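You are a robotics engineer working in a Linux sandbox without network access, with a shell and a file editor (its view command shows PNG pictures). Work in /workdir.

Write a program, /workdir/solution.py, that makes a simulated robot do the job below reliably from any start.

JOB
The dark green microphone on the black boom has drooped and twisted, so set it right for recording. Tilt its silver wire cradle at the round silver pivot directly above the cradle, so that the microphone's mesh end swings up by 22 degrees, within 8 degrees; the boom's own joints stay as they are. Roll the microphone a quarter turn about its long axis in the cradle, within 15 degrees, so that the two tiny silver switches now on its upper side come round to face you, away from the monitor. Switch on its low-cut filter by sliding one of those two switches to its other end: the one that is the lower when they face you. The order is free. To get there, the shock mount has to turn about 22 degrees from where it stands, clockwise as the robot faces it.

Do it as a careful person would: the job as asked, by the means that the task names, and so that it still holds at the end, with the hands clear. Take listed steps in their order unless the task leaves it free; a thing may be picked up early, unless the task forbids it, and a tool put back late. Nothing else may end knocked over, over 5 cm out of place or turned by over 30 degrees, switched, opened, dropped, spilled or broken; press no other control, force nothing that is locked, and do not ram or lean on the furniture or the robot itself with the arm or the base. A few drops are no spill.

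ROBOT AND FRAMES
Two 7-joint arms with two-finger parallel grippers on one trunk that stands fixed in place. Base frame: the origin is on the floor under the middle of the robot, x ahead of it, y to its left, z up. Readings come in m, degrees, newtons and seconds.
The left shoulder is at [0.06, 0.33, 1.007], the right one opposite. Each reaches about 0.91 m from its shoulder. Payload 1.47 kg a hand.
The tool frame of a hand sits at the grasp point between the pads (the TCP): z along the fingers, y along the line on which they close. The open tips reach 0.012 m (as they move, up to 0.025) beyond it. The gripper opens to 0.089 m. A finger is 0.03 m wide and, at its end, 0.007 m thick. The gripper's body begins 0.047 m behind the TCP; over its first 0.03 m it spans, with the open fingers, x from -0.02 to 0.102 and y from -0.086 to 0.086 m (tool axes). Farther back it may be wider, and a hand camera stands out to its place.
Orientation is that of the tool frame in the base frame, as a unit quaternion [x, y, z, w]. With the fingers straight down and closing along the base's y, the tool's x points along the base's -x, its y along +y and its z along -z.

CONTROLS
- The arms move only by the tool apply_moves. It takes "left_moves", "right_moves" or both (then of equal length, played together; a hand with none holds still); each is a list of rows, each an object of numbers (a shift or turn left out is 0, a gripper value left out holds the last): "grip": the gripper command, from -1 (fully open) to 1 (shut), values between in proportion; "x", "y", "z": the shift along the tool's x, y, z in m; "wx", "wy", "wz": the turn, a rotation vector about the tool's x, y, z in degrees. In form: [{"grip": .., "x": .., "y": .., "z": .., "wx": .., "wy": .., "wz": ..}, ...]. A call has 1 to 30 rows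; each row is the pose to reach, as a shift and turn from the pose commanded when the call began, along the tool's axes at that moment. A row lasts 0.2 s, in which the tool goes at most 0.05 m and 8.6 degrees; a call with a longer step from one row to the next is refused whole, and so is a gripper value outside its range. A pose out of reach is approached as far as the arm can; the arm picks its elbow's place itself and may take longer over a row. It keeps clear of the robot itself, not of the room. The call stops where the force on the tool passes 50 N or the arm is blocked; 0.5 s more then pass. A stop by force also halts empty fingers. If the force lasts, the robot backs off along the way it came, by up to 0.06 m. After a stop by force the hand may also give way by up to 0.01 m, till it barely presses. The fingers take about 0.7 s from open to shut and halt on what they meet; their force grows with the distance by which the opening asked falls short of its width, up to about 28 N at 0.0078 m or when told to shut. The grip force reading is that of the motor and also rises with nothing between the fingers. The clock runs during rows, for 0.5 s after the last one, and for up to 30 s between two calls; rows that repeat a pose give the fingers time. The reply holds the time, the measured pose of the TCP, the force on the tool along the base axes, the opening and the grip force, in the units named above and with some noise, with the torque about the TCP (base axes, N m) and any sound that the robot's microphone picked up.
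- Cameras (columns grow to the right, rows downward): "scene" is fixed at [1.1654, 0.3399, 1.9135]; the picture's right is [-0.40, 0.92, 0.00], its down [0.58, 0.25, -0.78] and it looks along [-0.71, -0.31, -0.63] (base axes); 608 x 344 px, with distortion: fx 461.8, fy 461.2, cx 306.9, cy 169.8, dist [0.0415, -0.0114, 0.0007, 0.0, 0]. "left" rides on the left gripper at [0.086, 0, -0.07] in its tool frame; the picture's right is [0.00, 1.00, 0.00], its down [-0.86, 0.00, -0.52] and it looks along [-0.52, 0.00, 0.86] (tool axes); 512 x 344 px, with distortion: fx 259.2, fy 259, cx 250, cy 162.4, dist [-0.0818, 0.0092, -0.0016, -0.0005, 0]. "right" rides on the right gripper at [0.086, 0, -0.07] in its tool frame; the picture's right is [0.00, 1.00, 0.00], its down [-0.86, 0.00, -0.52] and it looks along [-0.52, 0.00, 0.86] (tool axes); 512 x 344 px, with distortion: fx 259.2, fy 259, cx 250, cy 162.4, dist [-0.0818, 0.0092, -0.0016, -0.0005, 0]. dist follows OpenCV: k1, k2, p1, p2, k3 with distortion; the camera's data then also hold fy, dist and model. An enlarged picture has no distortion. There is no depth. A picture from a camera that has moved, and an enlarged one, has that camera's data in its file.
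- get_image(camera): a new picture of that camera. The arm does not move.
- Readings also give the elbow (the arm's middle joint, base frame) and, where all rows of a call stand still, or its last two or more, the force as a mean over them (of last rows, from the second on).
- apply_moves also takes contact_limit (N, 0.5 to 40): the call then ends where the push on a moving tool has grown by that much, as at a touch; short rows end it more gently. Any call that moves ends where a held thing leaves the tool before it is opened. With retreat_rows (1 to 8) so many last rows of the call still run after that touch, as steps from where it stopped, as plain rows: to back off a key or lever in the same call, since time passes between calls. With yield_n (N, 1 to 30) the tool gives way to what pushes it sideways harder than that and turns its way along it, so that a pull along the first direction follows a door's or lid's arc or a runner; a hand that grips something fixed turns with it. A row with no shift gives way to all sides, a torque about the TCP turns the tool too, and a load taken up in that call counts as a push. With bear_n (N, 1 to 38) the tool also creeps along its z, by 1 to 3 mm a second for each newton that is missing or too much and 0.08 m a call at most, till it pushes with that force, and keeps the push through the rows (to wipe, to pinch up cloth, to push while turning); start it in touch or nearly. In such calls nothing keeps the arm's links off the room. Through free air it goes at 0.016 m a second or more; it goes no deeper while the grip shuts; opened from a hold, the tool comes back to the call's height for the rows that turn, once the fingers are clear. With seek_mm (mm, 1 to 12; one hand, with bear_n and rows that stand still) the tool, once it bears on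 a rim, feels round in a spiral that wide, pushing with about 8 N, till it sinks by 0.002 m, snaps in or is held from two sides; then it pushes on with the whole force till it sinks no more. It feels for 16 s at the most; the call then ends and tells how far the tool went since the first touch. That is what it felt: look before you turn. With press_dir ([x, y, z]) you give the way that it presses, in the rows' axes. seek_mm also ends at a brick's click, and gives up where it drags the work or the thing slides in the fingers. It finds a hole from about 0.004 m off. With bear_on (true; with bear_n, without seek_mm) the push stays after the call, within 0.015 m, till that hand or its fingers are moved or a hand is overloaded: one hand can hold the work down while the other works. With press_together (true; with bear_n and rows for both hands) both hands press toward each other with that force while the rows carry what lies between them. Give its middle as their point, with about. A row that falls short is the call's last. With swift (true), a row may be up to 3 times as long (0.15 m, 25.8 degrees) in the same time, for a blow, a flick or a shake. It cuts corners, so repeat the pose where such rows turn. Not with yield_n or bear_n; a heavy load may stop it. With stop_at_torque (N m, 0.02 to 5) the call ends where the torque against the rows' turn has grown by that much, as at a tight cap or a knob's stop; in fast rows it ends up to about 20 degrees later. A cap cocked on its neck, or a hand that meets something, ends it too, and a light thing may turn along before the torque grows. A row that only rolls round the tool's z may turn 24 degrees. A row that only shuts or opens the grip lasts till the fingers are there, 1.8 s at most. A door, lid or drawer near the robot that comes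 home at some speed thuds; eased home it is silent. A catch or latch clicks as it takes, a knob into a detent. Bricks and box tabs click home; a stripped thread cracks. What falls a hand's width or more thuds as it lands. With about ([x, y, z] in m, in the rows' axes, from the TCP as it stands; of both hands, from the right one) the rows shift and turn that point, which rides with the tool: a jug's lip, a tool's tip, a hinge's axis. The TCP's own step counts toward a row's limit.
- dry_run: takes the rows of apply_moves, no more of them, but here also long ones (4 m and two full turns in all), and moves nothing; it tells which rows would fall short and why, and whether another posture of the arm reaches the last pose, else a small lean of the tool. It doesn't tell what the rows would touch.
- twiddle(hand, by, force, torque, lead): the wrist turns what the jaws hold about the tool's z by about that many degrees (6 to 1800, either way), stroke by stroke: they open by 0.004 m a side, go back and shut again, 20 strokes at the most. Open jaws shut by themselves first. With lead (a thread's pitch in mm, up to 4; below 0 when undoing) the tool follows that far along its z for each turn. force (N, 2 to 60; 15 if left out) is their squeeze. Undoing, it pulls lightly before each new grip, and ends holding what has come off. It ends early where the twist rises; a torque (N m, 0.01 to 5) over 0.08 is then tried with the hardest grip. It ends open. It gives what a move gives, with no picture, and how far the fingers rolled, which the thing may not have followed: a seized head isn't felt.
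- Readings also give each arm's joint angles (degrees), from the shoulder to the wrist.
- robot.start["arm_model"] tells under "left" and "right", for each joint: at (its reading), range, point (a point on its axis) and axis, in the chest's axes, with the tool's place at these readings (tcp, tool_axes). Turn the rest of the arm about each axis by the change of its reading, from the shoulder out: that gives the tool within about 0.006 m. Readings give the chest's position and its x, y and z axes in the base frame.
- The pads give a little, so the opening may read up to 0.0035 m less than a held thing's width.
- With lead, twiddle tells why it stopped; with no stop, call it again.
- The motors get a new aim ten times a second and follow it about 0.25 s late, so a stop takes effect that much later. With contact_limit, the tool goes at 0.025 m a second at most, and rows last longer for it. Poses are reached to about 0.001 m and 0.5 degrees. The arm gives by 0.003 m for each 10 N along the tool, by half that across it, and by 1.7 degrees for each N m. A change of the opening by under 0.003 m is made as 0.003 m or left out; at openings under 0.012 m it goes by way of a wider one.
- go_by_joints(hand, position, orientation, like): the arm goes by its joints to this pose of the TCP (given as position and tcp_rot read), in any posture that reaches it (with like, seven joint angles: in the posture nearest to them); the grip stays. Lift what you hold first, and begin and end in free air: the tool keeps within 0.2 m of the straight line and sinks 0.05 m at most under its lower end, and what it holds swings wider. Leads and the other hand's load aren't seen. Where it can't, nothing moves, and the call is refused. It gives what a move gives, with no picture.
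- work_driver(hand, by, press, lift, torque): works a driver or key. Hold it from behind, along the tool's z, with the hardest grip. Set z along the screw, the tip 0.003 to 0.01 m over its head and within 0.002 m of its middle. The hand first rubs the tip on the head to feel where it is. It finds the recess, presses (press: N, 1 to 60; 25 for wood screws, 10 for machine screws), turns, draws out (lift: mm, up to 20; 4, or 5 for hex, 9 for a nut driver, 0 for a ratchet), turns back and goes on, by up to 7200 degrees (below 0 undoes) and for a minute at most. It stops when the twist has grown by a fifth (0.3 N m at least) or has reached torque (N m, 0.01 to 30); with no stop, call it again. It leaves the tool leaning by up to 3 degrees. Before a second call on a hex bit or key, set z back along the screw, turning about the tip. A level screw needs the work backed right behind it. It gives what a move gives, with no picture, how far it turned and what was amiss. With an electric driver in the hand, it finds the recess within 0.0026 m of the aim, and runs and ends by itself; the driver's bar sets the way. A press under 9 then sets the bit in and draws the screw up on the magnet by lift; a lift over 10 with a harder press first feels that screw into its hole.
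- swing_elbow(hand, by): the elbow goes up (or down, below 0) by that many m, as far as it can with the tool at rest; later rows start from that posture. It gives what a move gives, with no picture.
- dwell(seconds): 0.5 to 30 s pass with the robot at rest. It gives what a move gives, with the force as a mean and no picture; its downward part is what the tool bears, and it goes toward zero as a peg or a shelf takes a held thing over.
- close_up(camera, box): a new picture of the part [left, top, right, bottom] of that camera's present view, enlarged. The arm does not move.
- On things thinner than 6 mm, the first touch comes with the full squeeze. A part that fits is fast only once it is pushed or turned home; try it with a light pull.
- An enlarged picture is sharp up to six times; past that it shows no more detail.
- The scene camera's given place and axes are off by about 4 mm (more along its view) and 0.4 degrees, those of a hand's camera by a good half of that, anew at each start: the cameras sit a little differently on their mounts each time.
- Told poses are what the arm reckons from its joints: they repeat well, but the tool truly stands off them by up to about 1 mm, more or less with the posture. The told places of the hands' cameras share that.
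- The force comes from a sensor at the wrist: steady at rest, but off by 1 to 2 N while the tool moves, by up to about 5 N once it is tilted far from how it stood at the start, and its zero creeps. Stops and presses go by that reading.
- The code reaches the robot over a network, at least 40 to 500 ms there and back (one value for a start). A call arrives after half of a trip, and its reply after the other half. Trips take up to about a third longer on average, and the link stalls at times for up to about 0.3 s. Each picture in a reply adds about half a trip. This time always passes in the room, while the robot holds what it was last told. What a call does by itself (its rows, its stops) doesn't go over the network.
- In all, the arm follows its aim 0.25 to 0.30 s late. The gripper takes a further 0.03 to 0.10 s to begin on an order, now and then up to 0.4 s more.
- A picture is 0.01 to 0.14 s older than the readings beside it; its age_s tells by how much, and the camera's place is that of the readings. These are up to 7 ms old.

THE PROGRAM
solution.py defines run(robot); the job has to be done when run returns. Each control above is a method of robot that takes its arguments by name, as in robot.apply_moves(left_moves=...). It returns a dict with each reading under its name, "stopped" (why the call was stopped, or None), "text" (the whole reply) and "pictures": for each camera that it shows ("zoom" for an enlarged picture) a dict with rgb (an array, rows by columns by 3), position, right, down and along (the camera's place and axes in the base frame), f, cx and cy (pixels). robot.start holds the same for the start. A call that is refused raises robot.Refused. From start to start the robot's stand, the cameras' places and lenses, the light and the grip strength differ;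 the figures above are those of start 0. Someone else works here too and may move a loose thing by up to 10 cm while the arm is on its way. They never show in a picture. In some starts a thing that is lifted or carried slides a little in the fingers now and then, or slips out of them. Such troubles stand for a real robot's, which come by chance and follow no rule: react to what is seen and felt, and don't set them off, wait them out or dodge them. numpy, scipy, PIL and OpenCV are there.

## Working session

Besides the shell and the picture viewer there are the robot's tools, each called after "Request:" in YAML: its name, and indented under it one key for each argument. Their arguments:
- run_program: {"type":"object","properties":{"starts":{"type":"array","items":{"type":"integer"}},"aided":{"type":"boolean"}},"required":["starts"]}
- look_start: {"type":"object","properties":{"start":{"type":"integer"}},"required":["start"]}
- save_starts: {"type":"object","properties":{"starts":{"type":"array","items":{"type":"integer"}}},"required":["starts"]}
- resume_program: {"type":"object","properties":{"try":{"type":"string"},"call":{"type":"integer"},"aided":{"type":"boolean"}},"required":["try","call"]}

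Start 0 reads:
clock: 0.0
left_position: [0.3273, 0.3303, 1.2301]
left_tcp_rot: [-0.001, 1.0, -0.001, 0.001]
left_ft_force: [0.0, 0.0, 0.0]
left_moment: [0.0, 0.0, 0.0]
left_width: 0.0888
left_grasp_force: 0.1
left_joint angles: [87.1, -51.3, -32.6, 96.9, -31.0, 125.1, -133.7]
left_elbow: [0.078, 0.532, 1.225]
right_position: [0.3269, -0.3304, 1.2291]
right_tcp_rot: [0.0, 1.0, 0.0, 0.0]
right_ft_force: [0.0, 0.0, 0.0]
right_moment: [0.0, 0.0, 0.0]
right_width: 0.0888
right_grasp_force: 0.1
right_joint angles: [60.4, -40.2, -28.5, 99.2, -20.1, 116.1, -151.2]
right_elbow: [0.006, -0.4759, 1.26]
chest position: [0.0, 0.0, 1.007]
chest axes: [[1.0, 0.0, 0.0], [0.0, 1.0, 0.0], [0.0, 0.0, 1.0]]
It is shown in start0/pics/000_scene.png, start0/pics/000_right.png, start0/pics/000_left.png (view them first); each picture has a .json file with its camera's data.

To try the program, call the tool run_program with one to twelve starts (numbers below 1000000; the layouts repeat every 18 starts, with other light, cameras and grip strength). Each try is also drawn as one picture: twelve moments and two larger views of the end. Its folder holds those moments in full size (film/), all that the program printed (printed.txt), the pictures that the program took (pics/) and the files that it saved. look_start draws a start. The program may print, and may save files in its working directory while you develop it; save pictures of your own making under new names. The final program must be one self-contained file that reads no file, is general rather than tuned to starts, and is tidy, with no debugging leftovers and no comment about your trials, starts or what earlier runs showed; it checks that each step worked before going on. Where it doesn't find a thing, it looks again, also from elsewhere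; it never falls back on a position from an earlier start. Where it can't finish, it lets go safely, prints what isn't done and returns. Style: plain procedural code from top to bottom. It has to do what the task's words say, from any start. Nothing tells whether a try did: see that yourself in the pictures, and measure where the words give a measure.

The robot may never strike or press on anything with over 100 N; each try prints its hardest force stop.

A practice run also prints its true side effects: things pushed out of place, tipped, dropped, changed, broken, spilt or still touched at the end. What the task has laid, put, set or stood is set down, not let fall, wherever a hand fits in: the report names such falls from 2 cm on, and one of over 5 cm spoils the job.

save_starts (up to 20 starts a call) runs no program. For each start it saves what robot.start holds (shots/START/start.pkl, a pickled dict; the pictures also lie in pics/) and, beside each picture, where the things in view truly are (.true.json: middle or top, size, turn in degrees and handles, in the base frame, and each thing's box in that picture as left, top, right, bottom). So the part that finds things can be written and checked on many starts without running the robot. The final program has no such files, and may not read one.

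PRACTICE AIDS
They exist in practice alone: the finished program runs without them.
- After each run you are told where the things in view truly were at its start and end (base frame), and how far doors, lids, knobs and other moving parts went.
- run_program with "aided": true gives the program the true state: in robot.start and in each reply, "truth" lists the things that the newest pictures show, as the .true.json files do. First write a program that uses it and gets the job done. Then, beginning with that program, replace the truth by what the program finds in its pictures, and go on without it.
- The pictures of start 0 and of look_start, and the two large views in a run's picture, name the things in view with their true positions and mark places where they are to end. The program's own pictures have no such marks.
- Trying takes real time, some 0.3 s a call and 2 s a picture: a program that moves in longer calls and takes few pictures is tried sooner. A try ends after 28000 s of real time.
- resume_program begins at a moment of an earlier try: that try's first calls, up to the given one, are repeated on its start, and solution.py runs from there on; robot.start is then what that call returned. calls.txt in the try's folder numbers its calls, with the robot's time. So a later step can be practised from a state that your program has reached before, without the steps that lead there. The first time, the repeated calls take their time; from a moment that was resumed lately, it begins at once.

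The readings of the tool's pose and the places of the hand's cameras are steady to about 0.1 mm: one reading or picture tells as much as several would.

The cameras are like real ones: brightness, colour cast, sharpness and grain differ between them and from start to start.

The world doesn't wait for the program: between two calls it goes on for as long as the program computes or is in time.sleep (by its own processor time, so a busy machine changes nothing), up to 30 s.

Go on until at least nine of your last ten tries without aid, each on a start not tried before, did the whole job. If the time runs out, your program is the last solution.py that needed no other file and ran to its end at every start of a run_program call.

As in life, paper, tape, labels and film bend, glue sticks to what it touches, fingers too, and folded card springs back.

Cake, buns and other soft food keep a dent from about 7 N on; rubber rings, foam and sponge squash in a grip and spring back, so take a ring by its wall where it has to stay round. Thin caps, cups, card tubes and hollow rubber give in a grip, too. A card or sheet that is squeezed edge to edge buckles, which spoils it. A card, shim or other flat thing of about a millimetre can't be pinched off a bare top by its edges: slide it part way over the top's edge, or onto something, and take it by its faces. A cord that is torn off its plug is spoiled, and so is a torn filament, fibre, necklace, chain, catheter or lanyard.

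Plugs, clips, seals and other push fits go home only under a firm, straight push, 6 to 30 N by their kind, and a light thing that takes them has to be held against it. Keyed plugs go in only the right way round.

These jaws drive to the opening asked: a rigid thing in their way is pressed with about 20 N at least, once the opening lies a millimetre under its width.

```bash
cd /workdir; ls -laR . | head -50; cat start0/pics/*.json; nproc; free -g; python3 -c "import cv2, scipy, numpy; print(cv2.__version__, scipy.__version__, numpy.__version__)"
```

```text
.:
total 16
drwxr-xr-x  4 agent agent 4096 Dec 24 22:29 .
drwxr-xr-x 22 root  root  4096 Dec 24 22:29 ..
drwxr-xr-x  2 agent agent 4096 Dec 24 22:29 pics
drwxr-xr-x  3 agent agent 4096 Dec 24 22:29 start0

./pics:
total 8
drwxr-xr-x 2 agent agent 4096 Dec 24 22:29 .
drwxr-xr-x 4 agent agent 4096 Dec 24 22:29 ..

./start0:
total 12
drwxr-xr-x 3 agent agent 4096 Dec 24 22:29 .
drwxr-xr-x 4 agent agent 4096 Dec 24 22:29 ..
drwxr-xr-x 2 agent agent 4096 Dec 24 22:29 pics

./start0/pics:
total 780
drwxr-xr-x 2 agent agent   4096 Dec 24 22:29 .
drwxr-xr-x 3 agent agent   4096 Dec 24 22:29 ..
-rw-r--r-- 1 agent agent    272 Jan  1  1970 000_left.json
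-rw-r--r-- 1 agent agent 244668 Jan  1  1970 000_left.png
-rw-r--r-- 1 agent agent    276 Jan  1  1970 000_right.json
-rw-r--r-- 1 agent agent 243919 Jan  1  1970 000_right.png
-rw-r--r-- 1 agent agent    273 Jan  1  1970 000_scene.json
-rw-r--r-- 1 agent agent 285582 Jan  1  1970 000_scene.png
{"position": [0.2413, 0.3296, 1.3012], "right": [-0.003, 1.0, 0.0003], "down": [0.8548, 0.0024, 0.519], "along": [0.519, 0.0018, -0.8548], "f": 259.2, "cx": 250.0, "cy": 162.4, "fy": 259.0, "dist": [-0.0818, 0.0092, -0.0016, -0.0005, 0], "model": "radial", "age_s": 0.033}{"position": [0.2407, -0.3306, 1.2994], "right": [-0.0015, 1.0, 0.0011], "down": [0.8562, 0.0008, 0.5167], "along": [0.5167, 0.0018, -0.8562], "f": 259.2, "cx": 250.0, "cy": 162.4, "fy": 259.0, "dist": [-0.0818, 0.0092, -0.0016, -0.0005, 0], "model": "radial", "age_s": 0.036}{"position": [1.1654, 0.3399, 1.9135], "right": [-0.4004, 0.9164, 0.0], "down": [0.5785, 0.2527, -0.7756], "along": [-0.7107, -0.3105, -0.6313], "f": 461.8, "cx": 306.9, "cy": 169.8, "fy": 461.2, "dist": [0.0415, -0.0114, 0.0007, 0.0, 0], "model": "radial", "age_s": 0.079}2
               total        used        free      shared  buff/cache   available
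Mem:               3           0           3           0           0           3
Swap:              0           0           0
4.12.0 1.16.1 2.3.5
```

View /workdir/start0/pics/000_scene.png

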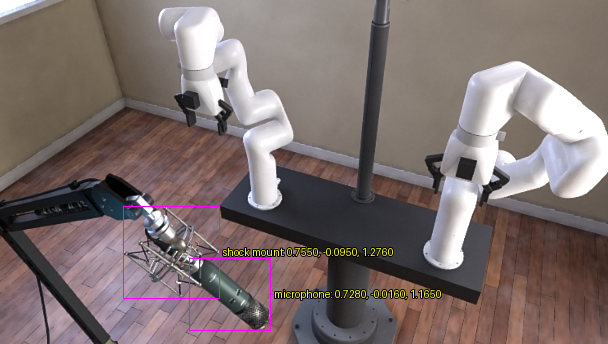

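View /workdir/start0/pics/000_right.png

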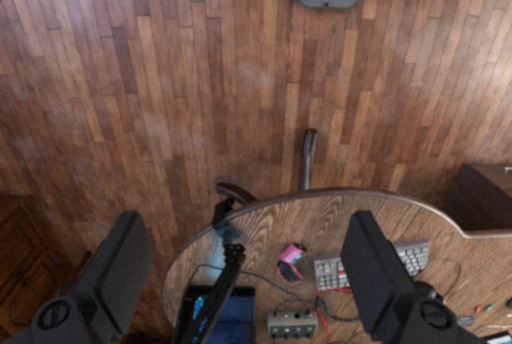

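View /workdir/start0/pics/000_left.png

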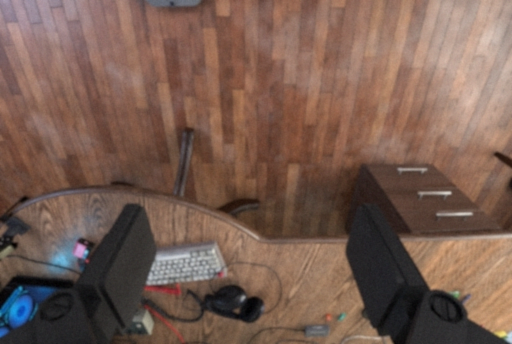

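Request:
save_starts:
  starts: [0,1,2,3,4,5,6,7,8,9,10,11,12,13,14,15,16,17]

```text
shots/0: start.pkl, pics/000_scene.true.json, pics/000_right.true.json, pics/000_left.true.json
shots/1: start.pkl, pics/000_scene.true.json, pics/000_right.true.json, pics/000_left.true.json
shots/2: start.pkl, pics/000_scene.true.json, pics/000_right.true.json, pics/000_left.true.json
shots/3: start.pkl, pics/000_scene.true.json, pics/000_right.true.json, pics/000_left.true.json
shots/4: start.pkl, pics/000_scene.true.json, pics/000_right.true.json, pics/000_left.true.json
shots/5: start.pkl, pics/000_scene.true.json, pics/000_right.true.json, pics/000_left.true.json
shots/6: start.pkl, pics/000_scene.true.json, pics/000_right.true.json, pics/000_left.true.json
shots/7: start.pkl, pics/000_scene.true.json, pics/000_right.true.json, pics/000_left.true.json
shots/8: start.pkl, pics/000_scene.true.json, pics/000_right.true.json, pics/000_left.true.json
shots/9: start.pkl, pics/000_scene.true.json, pics/000_right.true.json, pics/000_left.true.json
shots/10: start.pkl, pics/000_scene.true.json, pics/000_right.true.json, pics/000_left.true.json
shots/11: start.pkl, pics/000_scene.true.json, pics/000_right.true.json, pics/000_left.true.json
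shots/12: start.pkl, pics/000_scene.true.json, pics/000_right.true.json, pics/000_left.true.json
shots/13: start.pkl, pics/000_scene.true.json, pics/000_right.true.json, pics/000_left.true.json
shots/14: start.pkl, pics/000_scene.true.json, pics/000_right.true.json, pics/000_left.true.json
shots/15: start.pkl, pics/000_scene.true.json, pics/000_right.true.json, pics/000_left.true.json
shots/16: start.pkl, pics/000_scene.true.json, pics/000_right.true.json, pics/000_left.true.json
shots/17: start.pkl, pics/000_scene.true.json, pics/000_right.true.json, pics/000_left.true.json
```

Request:
look_start:
  start: 1

```text
clock: 0.0
left_position: [0.3269, 0.3299, 1.2294]
left_tcp_rot: [0.0, 1.0, 0.0, 0.0]
left_ft_force: [0.0, 0.0, 0.0]
left_moment: [0.0, 0.0, 0.0]
left_width: 0.0887
left_grasp_force: 0.1
left_joint angles: [87.1, -51.2, -32.7, 97.1, -30.9, 125.1, -133.7]
left_elbow: [0.0781, 0.5319, 1.2251]
right_position: [0.3275, -0.3299, 1.2287]
right_tcp_rot: [-0.001, 1.0, 0.0, 0.0]
right_ft_force: [0.0, 0.0, 0.0]
right_moment: [0.0, 0.0, 0.0]
right_width: 0.0887
right_grasp_force: 0.1
right_joint angles: [60.5, -40.2, -28.6, 99.2, -20.1, 115.9, -151.3]
right_elbow: [0.006, -0.4762, 1.261]
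chest position: [-0.0001, 0.0002, 1.0071]
chest axes: [[1.0, 0.0, 0.0], [0.0, 1.0, 0.0], [0.0, 0.0, 1.0]]
pictures: runs/002_start1/pics/000_scene.png, runs/002_start1/pics/000_right.png, runs/002_start1/pics/000_left.png
```

```bash
cd /workdir; ls shots/0 shots/0/pics; cat shots/0/pics/*.true.json; echo; for i in $(seq 0 17); do echo $i; cat shots/$i/pics/000_scene.true.json; echo; done; python3 -c "
import pickle
d=pickle.load(open('shots/0/start.pkl','rb'))
for k,v in d.items():
    if k!='pictures': print(k,v)
for k,v in d['pictures'].items(): print(k,{a:b for a,b in v.items() if a!='rgb'})
"
```

```text
shots/0:
pics
start.pkl

shots/0/pics:
000_left.json
000_left.png
000_left.true.json
000_right.json
000_right.png
000_right.true.json
000_scene.json
000_scene.png
000_scene.true.json
{"time_s": 0.0, "things": [{"name": "shock mount", "centre": [0.755, -0.095, 1.276], "handles": [[0.719, -0.088, 1.306]], "moves": "turns", "axis": [-0.98, -0.14, 0.15], "pivot": [0.779, -0.066, 1.339], "now": 22.0, "shut_open": [-25.0, 25.0]}, {"name": "microphone", "centre": [0.728, -0.016, 1.165], "handles": [[0.732, -0.036, 1.191]], "moves": "turns", "axis": [-0.15, 0.6, -0.78], "pivot": [0.742, -0.071, 1.237], "now": 90.0, "shut_open": [-90.0, 90.0]}]}{"time_s": 0.0, "things": [{"name": "shock mount", "centre": [0.755, -0.095, 1.276], "handles": [[0.719, -0.088, 1.306]], "moves": "turns", "axis": [-0.98, -0.14, 0.15], "pivot": [0.779, -0.066, 1.339], "now": 22.0, "shut_open": [-25.0, 25.0]}, {"name": "microphone", "centre": [0.728, -0.016, 1.165], "handles": [[0.732, -0.036, 1.191]], "moves": "turns", "axis": [-0.15, 0.6, -0.78], "pivot": [0.742, -0.071, 1.237], "now": 90.0, "shut_open": [-90.0, 90.0]}]}{"time_s": 0.0, "things": [{"name": "shock mount", "centre": [0.755, -0.095,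 1.276], "handles": [[0.719, -0.088, 1.306]], "moves": "turns", "axis": [-0.98, -0.14, 0.15], "pivot": [0.779, -0.066, 1.339], "now": 22.0, "shut_open": [-25.0, 25.0], "box": [123, 206, 219, 298]}, {"name": "microphone", "centre": [0.728, -0.016, 1.165], "handles": [[0.732, -0.036, 1.191]], "moves": "turns", "axis": [-0.15, 0.6, -0.78], "pivot": [0.742, -0.071, 1.237], "now": 90.0, "shut_open": [-90.0, 90.0], "box": [189, 258, 270, 330]}]}
0
{"time_s": 0.0, "things": [{"name": "shock mount", "centre": [0.755, -0.095, 1.276], "handles": [[0.719, -0.088, 1.306]], "moves": "turns", "axis": [-0.98, -0.14, 0.15], "pivot": [0.779, -0.066, 1.339], "now": 22.0, "shut_open": [-25.0, 25.0], "box": [123, 206, 219, 298]}, {"name": "microphone", "centre": [0.728, -0.016, 1.165], "handles": [[0.732, -0.036, 1.191]], "moves": "turns", "axis": [-0.15, 0.6, -0.78], "pivot": [0.742, -0.071, 1.237], "now": 90.0, "shut_open": [-90.0, 90.0], "box": [189, 258, 270, 330]}]}
1
{"time_s": 0.0, "things": [{"name": "shock mount", "centre": [0.705, -0.145, 1.276], "handles": [[0.669, -0.138, 1.306]], "moves": "turns", "axis": [-0.98, -0.14, 0.15], "pivot": [0.729, -0.116, 1.339], "now": 22.0, "shut_open": [-25.0, 25.0], "box": [125, 231, 224, 313]}, {"name": "microphone", "centre": [0.678, -0.066, 1.165], "handles": [[0.682, -0.086, 1.191]], "moves": "turns", "axis": [-0.15, 0.6, -0.78], "pivot": [0.692, -0.121, 1.237], "now": 90.0, "shut_open": [-90.0, 90.0], "box": [196, 266, 280, 330]}, {"name": "upper boom arm", "centre": [0.748, -0.353, 1.348], "handles": [[0.748, -0.349, 1.351]], "moves": "turns", "axis": [1.0, 0.0, 0.0], "pivot": [0.748, -0.559, 1.244], "now": 0.0, "shut_open": [-40.0, 60.0], "box": [-6, 188, 164, 278]}, {"name": "microphone cable", "centre": [0.723, -0.203, 1.386], "corners":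 [[0.748, -0.276, 1.43], [0.718, -0.163, 1.392], [0.712, -0.163, 1.382], [0.748, -0.276, 1.43]], "top_z": 1.433, "box": [67, 198, 158, 259]}]}
2
{"time_s": 0.0, "things": [{"name": "shock mount", "centre": [0.705, -0.095, 1.276], "handles": [[0.669, -0.088, 1.306]], "moves": "turns", "axis": [-0.98, -0.14, 0.15], "pivot": [0.729, -0.066, 1.339], "now": 22.0, "shut_open": [-25.0, 25.0], "box": [160, 183, 228, 252]}, {"name": "microphone", "centre": [0.678, -0.016, 1.165], "handles": [[0.682, -0.036, 1.191]], "moves": "turns", "axis": [-0.15, 0.6, -0.78], "pivot": [0.692, -0.071, 1.237], "now": 90.0, "shut_open": [-90.0, 90.0], "box": [205, 226, 263, 288]}, {"name": "upper boom arm", "centre": [0.748, -0.303, 1.348], "handles": [[0.748, -0.299, 1.351]], "moves": "turns", "axis": [1.0, 0.0, 0.0], "pivot": [0.748, -0.509, 1.244], "now": 0.0, "shut_open": [-40.0, 60.0], "box": [71, 150, 185, 204]}]}
3
{"time_s": 0.0, "things": [{"name": "shock mount", "centre": [0.755, -0.095, 1.276], "handles": [[0.719, -0.088, 1.306]], "moves": "turns", "axis": [-0.98, -0.14, 0.15], "pivot": [0.779, -0.066, 1.339], "now": 22.0, "shut_open": [-25.0, 25.0], "box": [245, 137, 312, 199]}, {"name": "microphone", "centre": [0.728, -0.016, 1.165], "handles": [[0.732, -0.036, 1.191]], "moves": "turns", "axis": [-0.15, 0.6, -0.78], "pivot": [0.742, -0.071, 1.237], "now": 90.0, "shut_open": [-90.0, 90.0], "box": [247, 186, 283, 261]}]}
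4
{"time_s": 0.0, "things": [{"name": "shock mount", "centre": [0.705, -0.145, 1.276], "handles": [[0.669, -0.138, 1.306]], "moves": "turns", "axis": [-0.98, -0.14, 0.15], "pivot": [0.729, -0.116, 1.339], "now": 22.0, "shut_open": [-25.0, 25.0], "box": [116, 208, 214, 298]}, {"name": "microphone", "centre": [0.678, -0.066, 1.165], "handles": [[0.682, -0.086, 1.191]], "moves": "turns", "axis": [-0.15, 0.6, -0.78], "pivot": [0.692, -0.121, 1.237], "now": 90.0, "shut_open": [-90.0, 90.0], "box": [185, 256, 267, 322]}, {"name": "upper boom arm", "centre": [0.748, -0.353, 1.348], "handles": [[0.748, -0.349, 1.351]], "moves": "turns", "axis": [1.0, 0.0, 0.0], "pivot": [0.748, -0.559, 1.244], "now": 0.0, "shut_open": [-40.0, 60.0], "box": [-6, 180, 147, 245]}, {"name": "microphone cable", "centre": [0.723, -0.203, 1.386], "corners": [[0.748, -0.276, 1.43], [0.718, -0.163, 1.392], [0.712, -0.163, 1.382], [0.748, -0.276, 1.43]], "top_z": 1.433, "box": [62, 185, 150, 245]}]}
5
{"time_s": 0.0, "things": [{"name": "shock mount", "centre": [0.705, -0.095, 1.276], "handles": [[0.669, -0.088, 1.306]], "moves": "turns", "axis": [-0.98, -0.14, 0.15], "pivot": [0.729, -0.066, 1.339], "now": 22.0, "shut_open": [-25.0, 25.0], "box": [128, 153, 205, 233]}, {"name": "microphone", "centre": [0.678, -0.016, 1.165], "handles": [[0.682, -0.036, 1.191]], "moves": "turns", "axis": [-0.15, 0.6, -0.78], "pivot": [0.692, -0.071, 1.237], "now": 90.0, "shut_open": [-90.0, 90.0], "box": [177, 211, 236, 298]}, {"name": "upper boom arm", "centre": [0.748, -0.303, 1.348], "handles": [[0.748, -0.299, 1.351]], "moves": "turns", "axis": [1.0, 0.0, 0.0], "pivot": [0.748, -0.509, 1.244], "now": 0.0, "shut_open": [-40.0, 60.0], "box": [103, 98, 143, 152]}]}
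6
{"time_s": 0.0, "things": [{"name": "shock mount", "centre": [0.755, -0.095, 1.276], "handles": [[0.719, -0.088, 1.306]], "moves": "turns", "axis": [-0.98, -0.14, 0.15], "pivot": [0.779, -0.066, 1.339], "now": 22.0, "shut_open": [-25.0, 25.0], "box": [244, 160, 311, 227]}, {"name": "microphone", "centre": [0.728, -0.016, 1.165], "handles": [[0.732, -0.036, 1.191]], "moves": "turns", "axis": [-0.15, 0.6, -0.78], "pivot": [0.742, -0.071, 1.237], "now": 90.0, "shut_open": [-90.0, 90.0], "box": [240, 212, 280, 289]}]}
7
{"time_s": 0.0, "things": [{"name": "shock mount", "centre": [0.705, -0.145, 1.276], "handles": [[0.669, -0.138, 1.306]], "moves": "turns", "axis": [-0.98, -0.14, 0.15], "pivot": [0.729, -0.116, 1.339], "now": 22.0, "shut_open": [-25.0, 25.0], "box": [164, 169, 216, 231]}, {"name": "microphone", "centre": [0.678, -0.066, 1.165], "handles": [[0.682, -0.086, 1.191]], "moves": "turns", "axis": [-0.15, 0.6, -0.78], "pivot": [0.692, -0.121, 1.237], "now": 90.0, "shut_open": [-90.0, 90.0], "box": [195, 213, 240, 279]}, {"name": "upper boom arm", "centre": [0.748, -0.353, 1.348], "handles": [[0.748, -0.349, 1.351]], "moves": "turns", "axis": [1.0, 0.0, 0.0], "pivot": [0.748, -0.559, 1.244], "now": 0.0, "shut_open": [-40.0, 60.0], "box": [129, 134, 177, 167]}, {"name": "microphone cable", "centre": [0.723, -0.203, 1.386], "corners": [[0.748, -0.276, 1.43], [0.718, -0.163, 1.392], [0.712, -0.163, 1.382], [0.748, -0.276, 1.43]], "top_z": 1.433, "box": [153, 136, 184, 188]}]}
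8
{"time_s": 0.0, "things": [{"name": "shock mount", "centre": [0.705, -0.095, 1.276], "handles": [[0.669, -0.088, 1.306]], "moves": "turns", "axis": [-0.98, -0.14, 0.15], "pivot": [0.729, -0.066, 1.339], "now": 22.0, "shut_open": [-25.0, 25.0], "box": [109, 179, 192, 270]}, {"name": "microphone", "centre": [0.678, -0.016, 1.165], "handles": [[0.682, -0.036, 1.191]], "moves": "turns", "axis": [-0.15, 0.6, -0.78], "pivot": [0.692, -0.071, 1.237], "now": 90.0, "shut_open": [-90.0, 90.0], "box": [161, 240, 231, 334]}, {"name": "upper boom arm", "centre": [0.748, -0.303, 1.348], "handles": [[0.748, -0.299, 1.351]], "moves": "turns", "axis": [1.0, 0.0, 0.0], "pivot": [0.748, -0.509, 1.244], "now": 0.0, "shut_open": [-40.0, 60.0], "box": [55, 129, 127, 182]}]}
9
{"time_s": 0.0, "things": [{"name": "shock mount", "centre": [0.755, -0.095, 1.276], "handles": [[0.719, -0.088, 1.306]], "moves": "turns", "axis": [-0.98, -0.14, 0.15], "pivot": [0.779, -0.066, 1.339], "now": 22.0, "shut_open": [-25.0, 25.0], "box": [174, 119, 231, 184]}, {"name": "microphone", "centre": [0.728, -0.016, 1.165], "handles": [[0.732, -0.036, 1.191]], "moves": "turns", "axis": [-0.15, 0.6, -0.78], "pivot": [0.742, -0.071, 1.237], "now": 90.0, "shut_open": [-90.0, 90.0], "box": [208, 170, 247, 246]}]}
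10
{"time_s": 0.0, "things": [{"name": "shock mount", "centre": [0.705, -0.145, 1.276], "handles": [[0.669, -0.138, 1.306]], "moves": "turns", "axis": [-0.98, -0.14, 0.15], "pivot": [0.729, -0.116, 1.339], "now": 22.0, "shut_open": [-25.0, 25.0], "box": [214, 165, 266, 224]}, {"name": "microphone", "centre": [0.678, -0.066, 1.165], "handles": [[0.682, -0.086, 1.191]], "moves": "turns", "axis": [-0.15, 0.6, -0.78], "pivot": [0.692, -0.121, 1.237], "now": 90.0, "shut_open": [-90.0, 90.0], "box": [235, 217, 261, 297]}, {"name": "upper boom arm", "centre": [0.748, -0.353, 1.348], "handles": [[0.748, -0.349, 1.351]], "moves": "turns", "axis": [1.0, 0.0, 0.0], "pivot": [0.748, -0.559, 1.244], "now": 0.0, "shut_open": [-40.0, 60.0], "box": [202, 89, 267, 152]}, {"name": "microphone cable", "centre": [0.723, -0.203, 1.386], "corners": [[0.748, -0.276, 1.43], [0.718, -0.163, 1.392], [0.712, -0.163, 1.382], [0.748, -0.276, 1.43]], "top_z": 1.433, "box": [227, 106, 241, 178]}]}
11
{"time_s": 0.0, "things": [{"name": "shock mount", "centre": [0.705, -0.095, 1.276], "handles": [[0.669, -0.088, 1.306]], "moves": "turns", "axis": [-0.98, -0.14, 0.15], "pivot": [0.729, -0.066, 1.339], "now": 22.0, "shut_open": [-25.0, 25.0], "box": [161, 146, 220, 219]}, {"name": "microphone", "centre": [0.678, -0.016, 1.165], "handles": [[0.682, -0.036, 1.191]], "moves": "turns", "axis": [-0.15, 0.6, -0.78], "pivot": [0.692, -0.071, 1.237], "now": 90.0, "shut_open": [-90.0, 90.0], "box": [197, 201, 240, 286]}, {"name": "upper boom arm", "centre": [0.748, -0.303, 1.348], "handles": [[0.748, -0.299, 1.351]], "moves": "turns", "axis": [1.0, 0.0, 0.0], "pivot": [0.748, -0.509, 1.244], "now": 0.0, "shut_open": [-40.0, 60.0], "box": [152, 98, 178, 136]}]}
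12
{"time_s": 0.0, "things": [{"name": "shock mount", "centre": [0.705, -0.145, 1.276], "handles": [[0.669, -0.138, 1.306]], "moves": "turns", "axis": [-0.98, -0.14, 0.15], "pivot": [0.729, -0.116, 1.339], "now": 22.0, "shut_open": [-25.0, 25.0], "box": [147, 127, 214, 200]}, {"name": "microphone", "centre": [0.678, -0.066, 1.165], "handles": [[0.682, -0.086, 1.191]], "moves": "turns", "axis": [-0.15, 0.6, -0.78], "pivot": [0.692, -0.121, 1.237], "now": 90.0, "shut_open": [-90.0, 90.0], "box": [190, 181, 241, 258]}, {"name": "upper boom arm", "centre": [0.748, -0.353, 1.348], "handles": [[0.748, -0.349, 1.351]], "moves": "turns", "axis": [1.0, 0.0, 0.0], "pivot": [0.748, -0.559, 1.244], "now": 0.0, "shut_open": [-40.0, 60.0], "box": [127, 62, 158, 128]}, {"name": "microphone cable", "centre": [0.723, -0.203, 1.386], "corners": [[0.748, -0.276, 1.43], [0.718, -0.163, 1.392], [0.712, -0.163, 1.382], [0.748, -0.276, 1.43]], "top_z": 1.433, "box": [133, 78, 176, 149]}]}
13
{"time_s": 0.0, "things": [{"name": "shock mount", "centre": [0.705, -0.095, 1.276], "handles": [[0.669, -0.088, 1.306]], "moves": "turns", "axis": [-0.98, -0.14, 0.15], "pivot": [0.729, -0.066, 1.339], "now": 22.0, "shut_open": [-25.0, 25.0], "box": [196, 128, 245, 189]}, {"name": "microphone", "centre": [0.678, -0.016, 1.165], "handles": [[0.682, -0.036, 1.191]], "moves": "turns", "axis": [-0.15, 0.6, -0.78], "pivot": [0.692, -0.071, 1.237], "now": 90.0, "shut_open": [-90.0, 90.0], "box": [223, 178, 255, 252]}, {"name": "upper boom arm", "centre": [0.748, -0.303, 1.348], "handles": [[0.748, -0.299, 1.351]], "moves": "turns", "axis": [1.0, 0.0, 0.0], "pivot": [0.748, -0.509, 1.244], "now": 0.0, "shut_open": [-40.0, 60.0], "box": [186, 83, 222, 114]}]}
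14
{"time_s": 0.0, "things": [{"name": "shock mount", "centre": [0.705, -0.095, 1.276], "handles": [[0.669, -0.088, 1.306]], "moves": "turns", "axis": [-0.98, -0.14, 0.15], "pivot": [0.729, -0.066, 1.339], "now": 22.0, "shut_open": [-25.0, 25.0], "box": [127, 215, 227, 311]}, {"name": "microphone", "centre": [0.678, -0.016, 1.165], "handles": [[0.682, -0.036, 1.191]], "moves": "turns", "axis": [-0.15, 0.6, -0.78], "pivot": [0.692, -0.071, 1.237], "now": 90.0, "shut_open": [-90.0, 90.0], "box": [198, 266, 283, 334]}, {"name": "upper boom arm", "centre": [0.748, -0.303, 1.348], "handles": [[0.748, -0.299, 1.351]], "moves": "turns", "axis": [1.0, 0.0, 0.0], "pivot": [0.748, -0.509, 1.244], "now": 0.0, "shut_open": [-40.0, 60.0], "box": [-6, 183, 165, 267]}]}
15
{"time_s": 0.0, "things": [{"name": "shock mount", "centre": [0.705, -0.095, 1.276], "handles": [[0.669, -0.088, 1.306]], "moves": "turns", "axis": [-0.98, -0.14, 0.15], "pivot": [0.729, -0.066, 1.339], "now": 22.0, "shut_open": [-25.0, 25.0], "box": [117, 171, 197, 259]}, {"name": "microphone", "centre": [0.678, -0.016, 1.165], "handles": [[0.682, -0.036, 1.191]], "moves": "turns", "axis": [-0.15, 0.6, -0.78], "pivot": [0.692, -0.071, 1.237], "now": 90.0, "shut_open": [-90.0, 90.0], "box": [167, 231, 234, 321]}, {"name": "upper boom arm", "centre": [0.748, -0.303, 1.348], "handles": [[0.748, -0.299, 1.351]], "moves": "turns", "axis": [1.0, 0.0, 0.0], "pivot": [0.748, -0.509, 1.244], "now": 0.0, "shut_open": [-40.0, 60.0], "box": [73, 124, 132, 170]}]}
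16
{"time_s": 0.0, "things": [{"name": "shock mount", "centre": [0.705, -0.095, 1.276], "handles": [[0.669, -0.088, 1.306]], "moves": "turns", "axis": [-0.98, -0.14, 0.15], "pivot": [0.729, -0.066, 1.339], "now": 22.0, "shut_open": [-25.0, 25.0], "box": [158, 179, 223, 246]}, {"name": "microphone", "centre": [0.678, -0.016, 1.165], "handles": [[0.682, -0.036, 1.191]], "moves": "turns", "axis": [-0.15, 0.6, -0.78], "pivot": [0.692, -0.071, 1.237], "now": 90.0, "shut_open": [-90.0, 90.0], "box": [200, 222, 255, 287]}, {"name": "upper boom arm", "centre": [0.748, -0.303, 1.348], "handles": [[0.748, -0.299, 1.351]], "moves": "turns", "axis": [1.0, 0.0, 0.0], "pivot": [0.748, -0.509, 1.244], "now": 0.0, "shut_open": [-40.0, 60.0], "box": [87, 145, 179, 190]}]}
17
{"time_s": 0.0, "things": [{"name": "shock mount", "centre": [0.705, -0.095, 1.276], "handles": [[0.669, -0.088, 1.306]], "moves": "turns", "axis": [-0.98, -0.14, 0.15], "pivot": [0.729, -0.066, 1.339], "now": 22.0, "shut_open": [-25.0, 25.0], "box": [187, 165, 248, 234]}, {"name": "microphone", "centre": [0.678, -0.016, 1.165], "handles": [[0.682, -0.036, 1.191]], "moves": "turns", "axis": [-0.15, 0.6, -0.78], "pivot": [0.692, -0.071, 1.237], "now": 90.0, "shut_open": [-90.0, 90.0], "box": [221, 221, 260, 307]}, {"name": "upper boom arm", "centre": [0.748, -0.303, 1.348], "handles": [[0.748, -0.299, 1.351]], "moves": "turns", "axis": [1.0, 0.0, 0.0], "pivot": [0.748, -0.509, 1.244], "now": 0.0, "shut_open": [-40.0, 60.0], "box": [178, 95, 217, 155]}]}
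stopped None
text clock: 0.0
left_position: [0.3273, 0.3303, 1.2301]
left_tcp_rot: [-0.001, 1.0, -0.001, 0.001]
left_ft_force: [0.0, 0.0, 0.0]
left_moment: [0.0, 0.0, 0.0]
left_width: 0.0888
left_grasp_force: 0.1
left_joint angles: [87.1, -51.3, -32.6, 96.9, -31.0, 125.1, -133.7]
left_elbow: [0.078, 0.532, 1.225]
right_position: [0.3269, -0.3304, 1.2291]
right_tcp_rot: [0.0, 1.0, 0.0, 0.0]
right_ft_force: [0.0, 0.0, 0.0]
right_moment: [0.0, 0.0, 0.0]
right_width: 0.0888
right_grasp_force: 0.1
right_joint angles: [60.4, -40.2, -28.5, 99.2, -20.1, 116.1, -151.2]
right_elbow: [0.006, -0.4759, 1.26]
chest position: [0.0, 0.0, 1.007]
chest axes: [[1.0, 0.0, 0.0], [0.0, 1.0, 0.0], [0.0, 0.0, 1.0]]
clock 0.0
left_position [0.3273, 0.3303, 1.2301]
left_tcp_rot [-0.001, 1.0, -0.001, 0.001]
left_ft_force [0.0, 0.0, 0.0]
left_moment [0.0, 0.0, 0.0]
left_width 0.0888
left_grasp_force 0.1
left_joint angles [87.1, -51.3, -32.6, 96.9, -31.0, 125.1, -133.7]
left_elbow [0.078, 0.532, 1.225]
right_position [0.3269, -0.3304, 1.2291]
right_tcp_rot [0.0, 1.0, 0.0, 0.0]
right_ft_force [0.0, 0.0, 0.0]
right_moment [0.0, 0.0, 0.0]
right_width 0.0888
right_grasp_force 0.1
right_joint angles [60.4, -40.2, -28.5, 99.2, -20.1, 116.1, -151.2]
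right_elbow [0.006, -0.4759, 1.26]
chest position [0.0, 0.0, 1.007]
chest axes [[1.0, 0.0, 0.0], [0.0, 1.0, 0.0], [0.0, 0.0, 1.0]]
arm_model {'left': {'at': [87.13, -51.27, -32.63, 96.93, -31.0, 125.07, -133.73], 'range': [[-175.0, 175.0], [-116.0, 118.0], [-175.0, 175.0], [-3.0, 181.0], [-175.0, 175.0], [-95.0, 178.0], [-175.0, 175.0]], 'point': [[0.06, 0.33, 0.0], [0.06, 0.33, 0.0], [0.0485, 0.5583, 0.1833], [0.0782, 0.5321, 0.2178], [0.2742, 0.3854, 0.4696], [0.2742, 0.3854, 0.4696], [0.327, 0.3304, 0.3728]], 'axis': [[0.0, 0.0, -1.0], [0.9987, 0.0502, 0.0], [0.0391, -0.7791, -0.6257], [0.8241, 0.3792, -0.4207], [-0.5656, 0.5896, -0.5766], [0.7216, 0.6924, 0.0001], [-0.0018, 0.0017, 1.0]], 'slides': [False, False, False, False, False, False, False], 'tcp': [0.3273, 0.3301, 0.223], 'tool_axes': [[-1.0, -0.0015, -0.0018], [-0.0015, 1.0, -0.0017], [0.0018, -0.0017, -1.0]]}, 'right': {'at': [60.41, -40.23, -28.54, 99.18, -20.09, 116.06, -151.25], 'range': [[-175.0, 175.0], [-116.0, 118.0], [-175.0, 175.0], [-3.0, 181.0], [-175.0, 175.0], [-95.0, 178.0], [-175.0, 175.0]], 'point': [[0.06, -0.33, 0.0], [0.06, -0.33, 0.0], [-0.0334, -0.4946, 0.2237], [0.0058, -0.4763, 0.2535], [0.2605, -0.3669, 0.469], [0.2605, -0.3669, 0.469], [0.327, -0.3304, 0.372]], 'axis': [[0.0, 0.0, 1.0], [-0.8696, 0.4937, 0.0], [-0.3189, -0.5617, 0.7634], [-0.5839, 0.7509, 0.3086], [0.7879, 0.4324, 0.4384], [-0.4811, 0.8767, -0.0002], [-0.0007, -0.0006, -1.0]], 'slides': [False, False, False, False, False, False, False], 'tcp': [0.3269, -0.3305, 0.2222], 'tool_axes': [[-1.0, 0.0, 0.0007], [0.0, 1.0, -0.0006], [-0.0007, -0.0006, -1.0]]}}
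scene {'position': array([1.1654, 0.3399, 1.9135]), 'right': array([-0.4004,  0.9164,  0.    ]), 'down': array([ 0.5785,  0.2527, -0.7756]), 'along': array([-0.7107, -0.3105, -0.6313]), 'f': 461.8, 'cx': 306.9, 'cy': 169.8, 'fy': 461.2, 'dist': array([ 0.0415, -0.0114,  0.0007,  0.    ,  0.    ]), 'model': 'radial', 'age_s': 0.079}
right {'position': array([ 0.2407, -0.3306,  1.2994]), 'right': array([-0.0015,  1.    ,  0.0011]), 'down': array([8.562e-01, 8.000e-04, 5.167e-01]), 'along': array([ 0.5167,  0.0018, -0.8562]), 'f': 259.2, 'cx': 250.0, 'cy': 162.4, 'fy': 259.0, 'dist': array([-0.0818,  0.0092, -0.0016, -0.0005,  0.    ]), 'model': 'radial', 'age_s': 0.036}
left {'position': array([0.2413, 0.3296, 1.3012]), 'right': array([-3.e-03,  1.e+00,  3.e-04]), 'down': array([0.8548, 0.0024, 0.519 ]), 'along': array([ 0.519 ,  0.0018, -0.8548]), 'f': 259.2, 'cx': 250.0, 'cy': 162.4, 'fy': 259.0, 'dist': array([-0.0818,  0.0092, -0.0016, -0.0005,  0.    ]), 'model': 'radial', 'age_s': 0.033}
```

```bash
cd /workdir; mkdir -p my; python3 -c "
import cv2,numpy as np
ims=[cv2.imread(f'shots/{i}/pics/000_scene.png') for i in range(18)]
for i,m in enumerate(ims): cv2.putText(m,str(i),(5,25),0,1,(0,255,255),2)
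for k in range(2):
  cv2.imwrite(f'my/m{k}.png',np.vstack([np.hstack(ims[9*k+3*r:9*k+3*r+3]) for r in range(3)]))
"
```

```text
(no output)
```

View /workdir/my/m0.png

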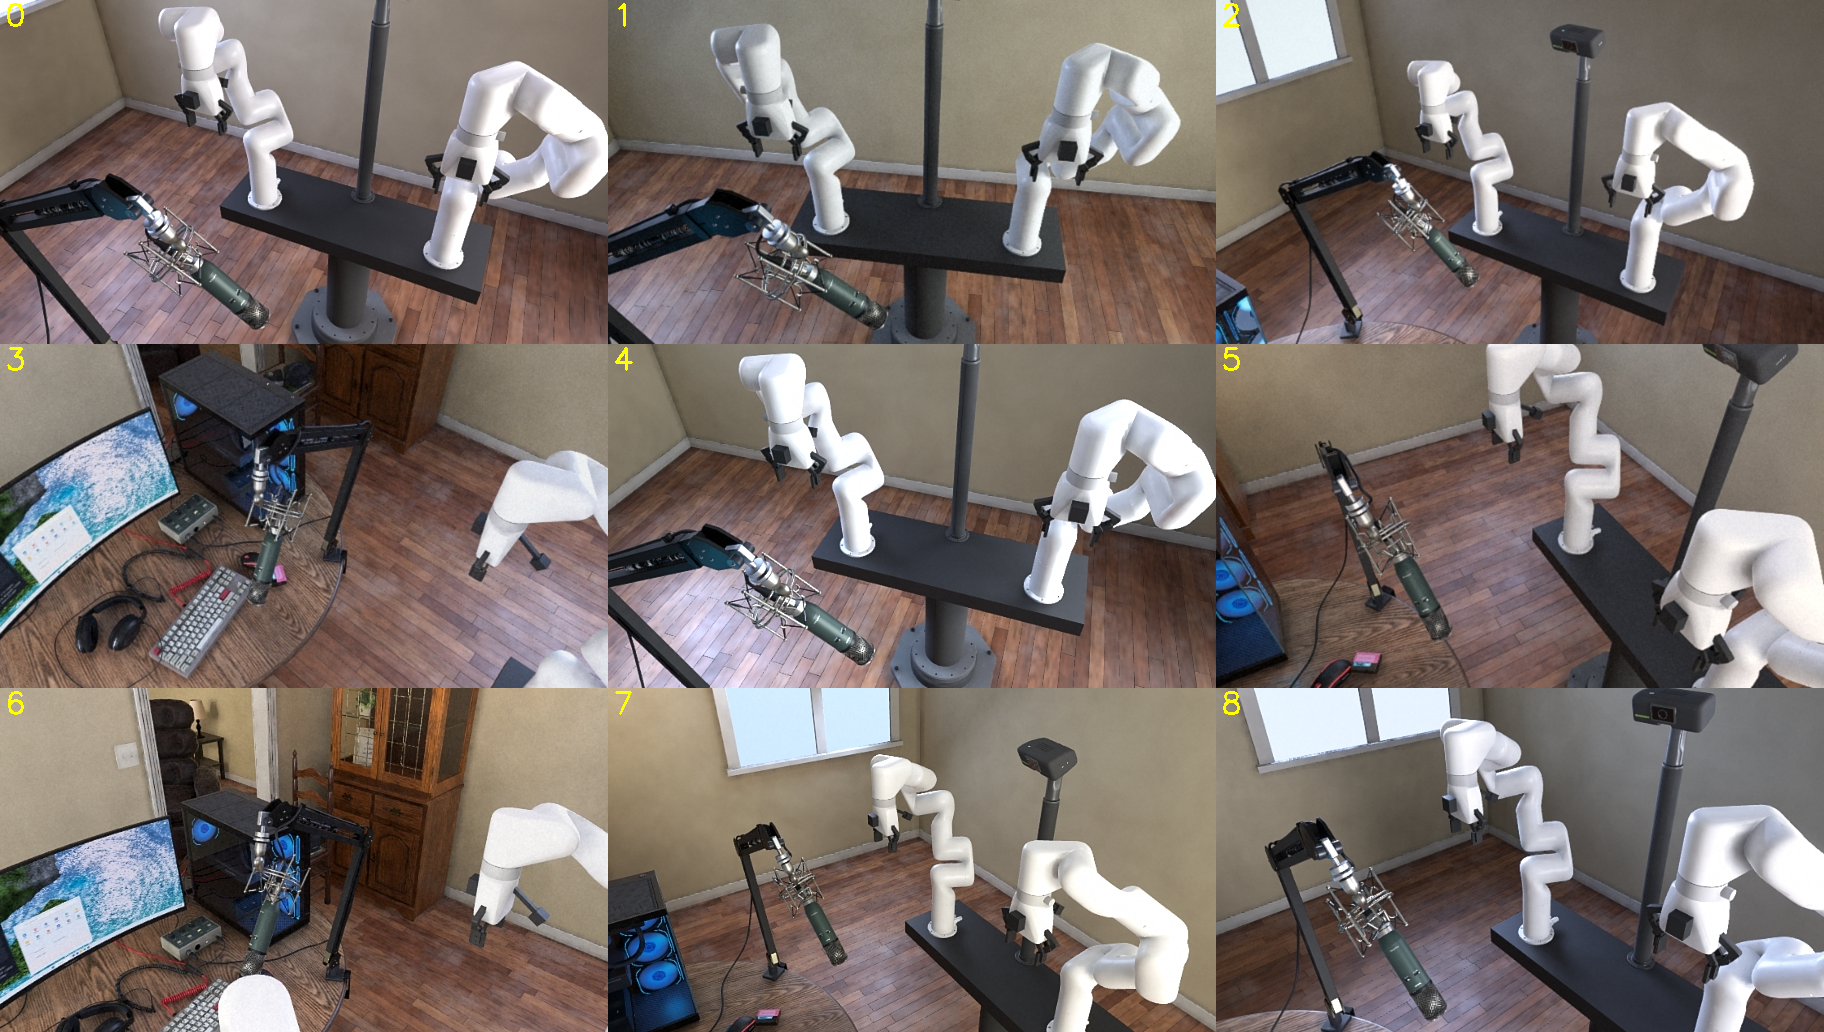

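View /workdir/my/m1.png

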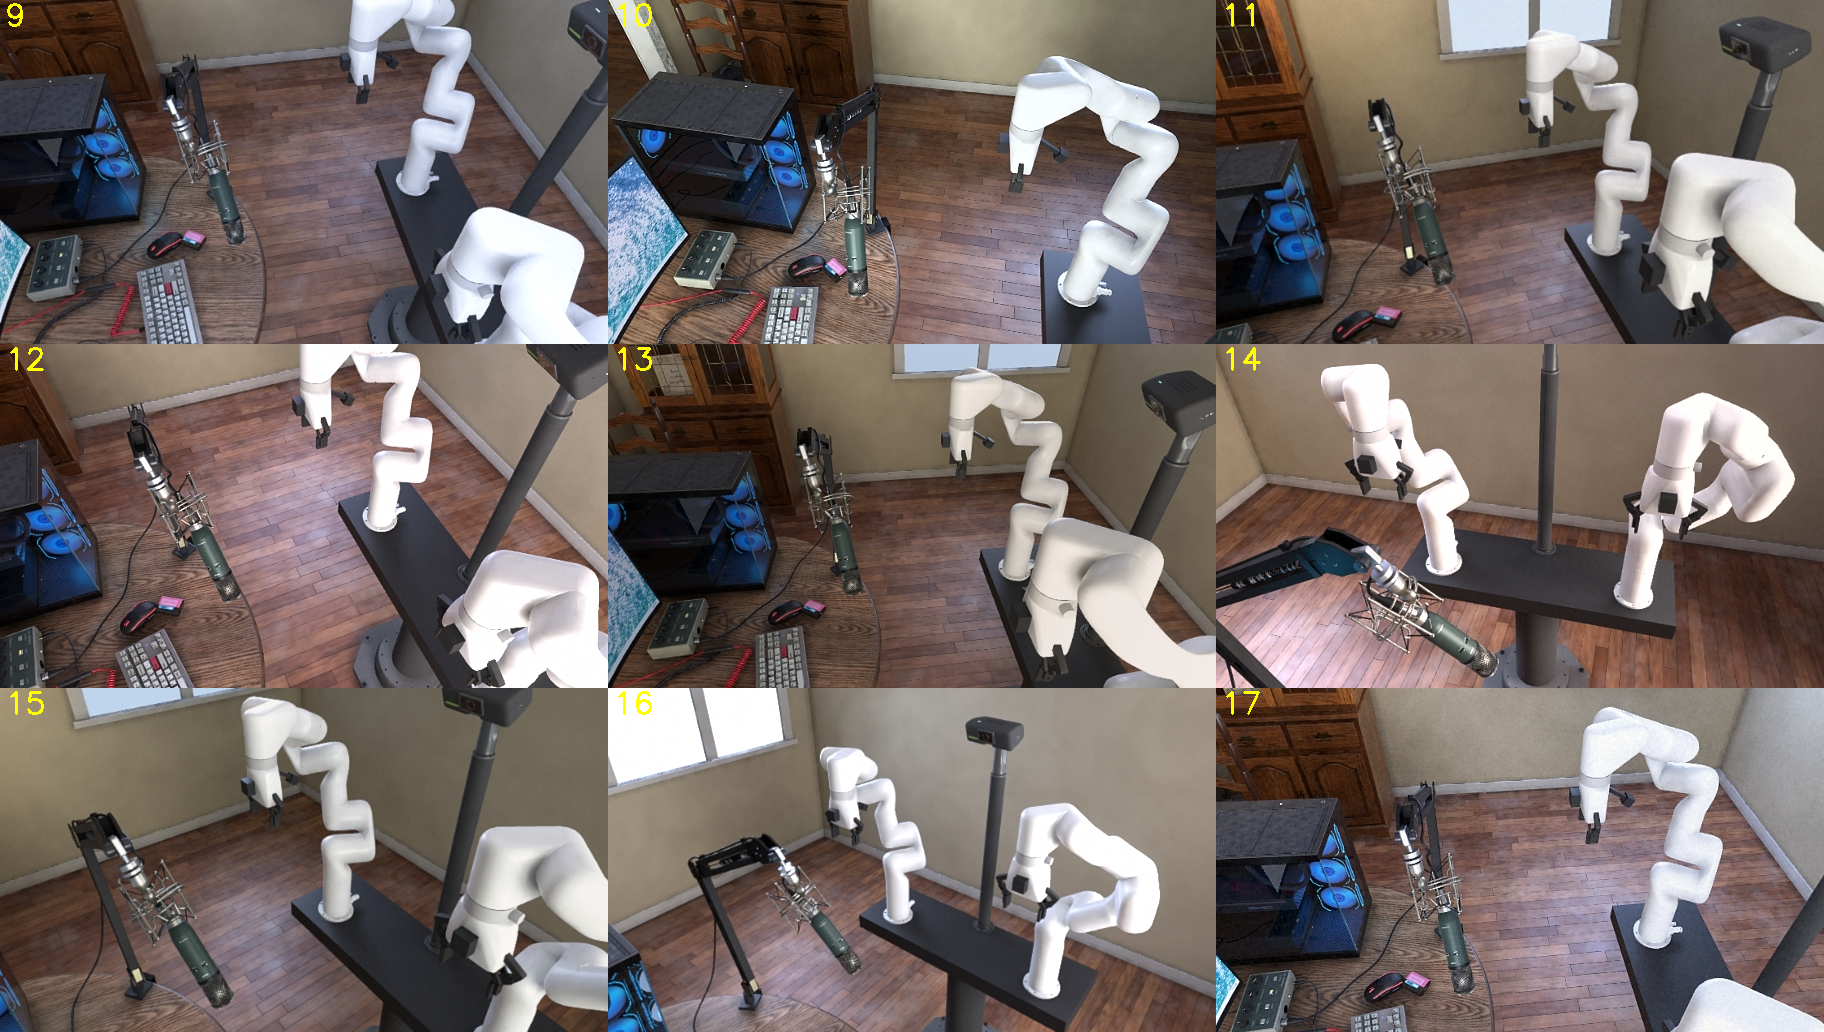

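```bash
cd /workdir; cat > my/kin.py <<'EOF'
import numpy as np, pickle
from scipy.spatial.transform import Rotation as Rot
from scipy.optimize import least_squares
S=pickle.load(open('/workdir/shots/0/start.pkl','rb'))
CH=np.array([0,0,1.007])
def unit(v): v=np.asarray(v,float); return v/np.linalg.norm(v)
def fk(hand,q,full=False):
    M=S['arm_model'][hand]
    R=np.eye(3);t=np.zeros(3);pts=[]
    for i in range(7):
        p=np.array(M['point'][i]);a=unit(M['axis'][i])
        pts.append(R@p+t+CH)
        Ri=Rot.from_rotvec(a*np.radians(q[i]-M['at'][i])).as_matrix()
        t=t+R@(p-Ri@p);R=R@Ri
    P=R@np.array(M['tcp'])+t+CH
    T=R@np.array(M['tool_axes']).T
    return (P,T,pts) if full else (P,T)
def ik(hand,p,R,q0,w=1e-4):
    M=S['arm_model'][hand];rg=np.array(M['range'])
    q0=np.clip(q0,rg[:,0]+1,rg[:,1]-1)
    def f(q):
        P,T=fk(hand,q)
        return np.r_[(P-p),0.3*Rot.from_matrix(T@R.T).as_rotvec(),w*np.radians(q-q0)*10]
    r=least_squares(f,q0,bounds=(rg[:,0],rg[:,1]),x_scale=50)
    return r.x,np.linalg.norm(r.fun[:6])
def frame(z,x):
    z=unit(z);x=np.asarray(x,float);x=unit(x-z*(x@z));return np.c_[x,np.cross(z,x),z]
def rot(ax,deg): return Rot.from_rotvec(unit(ax)*np.radians(deg)).as_matrix()
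EOF
cat > solution.py <<'EOF'
import numpy as np, pickle
from scipy.spatial.transform import Rotation as Rot
def unit(v): v=np.asarray(v,float); return v/np.linalg.norm(v)
def frame(z,x):
    z=unit(z);x=np.asarray(x,float);x=unit(x-z*(x@z));return np.c_[x,np.cross(z,x),z]
def rot(ax,deg): return Rot.from_rotvec(unit(ax)*np.radians(deg)).as_matrix()
CAMP=np.array([0.086,0,-0.07]); CAMZ=unit([-0.52,0,0.86]); CAMUP=unit([0.86,0,0.52])
def view(target,d,dist,up):
    R=frame(d,up)@frame(CAMZ,CAMUP).T
    return target-unit(d)*dist-R@CAMP,R
def run(robot):
    T={t['name']:t for t in robot.start['truth']} if isinstance(robot.start['truth'],list) else None
    print(robot.start['truth'])
    mic=T['microphone'];sm=T['shock mount']
    a=unit(sm['axis']);m=unit(mic['axis']);Q=np.array(mic['pivot']);P=np.array(sm['pivot'])
    u=unit(np.cross(m,a)); 
    if u[2]<0:u=-u
    print(a,m,u)
    log=[]
    def shot(hand,p,R,boxes):
        try:
            r=robot.go_by_joints(hand=hand,position=[float(x) for x in p],orientation=[float(x) for x in Rot.from_matrix(R).as_quat()])
        except robot.Refused as e:
            print('refused',e);return
        print(r['text'])
        g=robot.get_image(camera=hand);log.append(g)
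        for b in boxes: log.append(robot.close_up(camera=hand,box=b))
    c=Q+0.04*m
    shot('left',*view(c,-a,0.33,[0,0,1]),[[130,40,390,300]])
    c=Q+0.10*m
    shot('left',*view(c,-unit(a+u),0.25,[0,0,1]),[[170,100,330,230]])
    shot('left',*view(c,-u,0.22,-a),[[170,100,330,230],[210,135,290,190]])
    pickle.dump(log,open('log.pkl','wb'))
EOF
```

```text
(no output)
```

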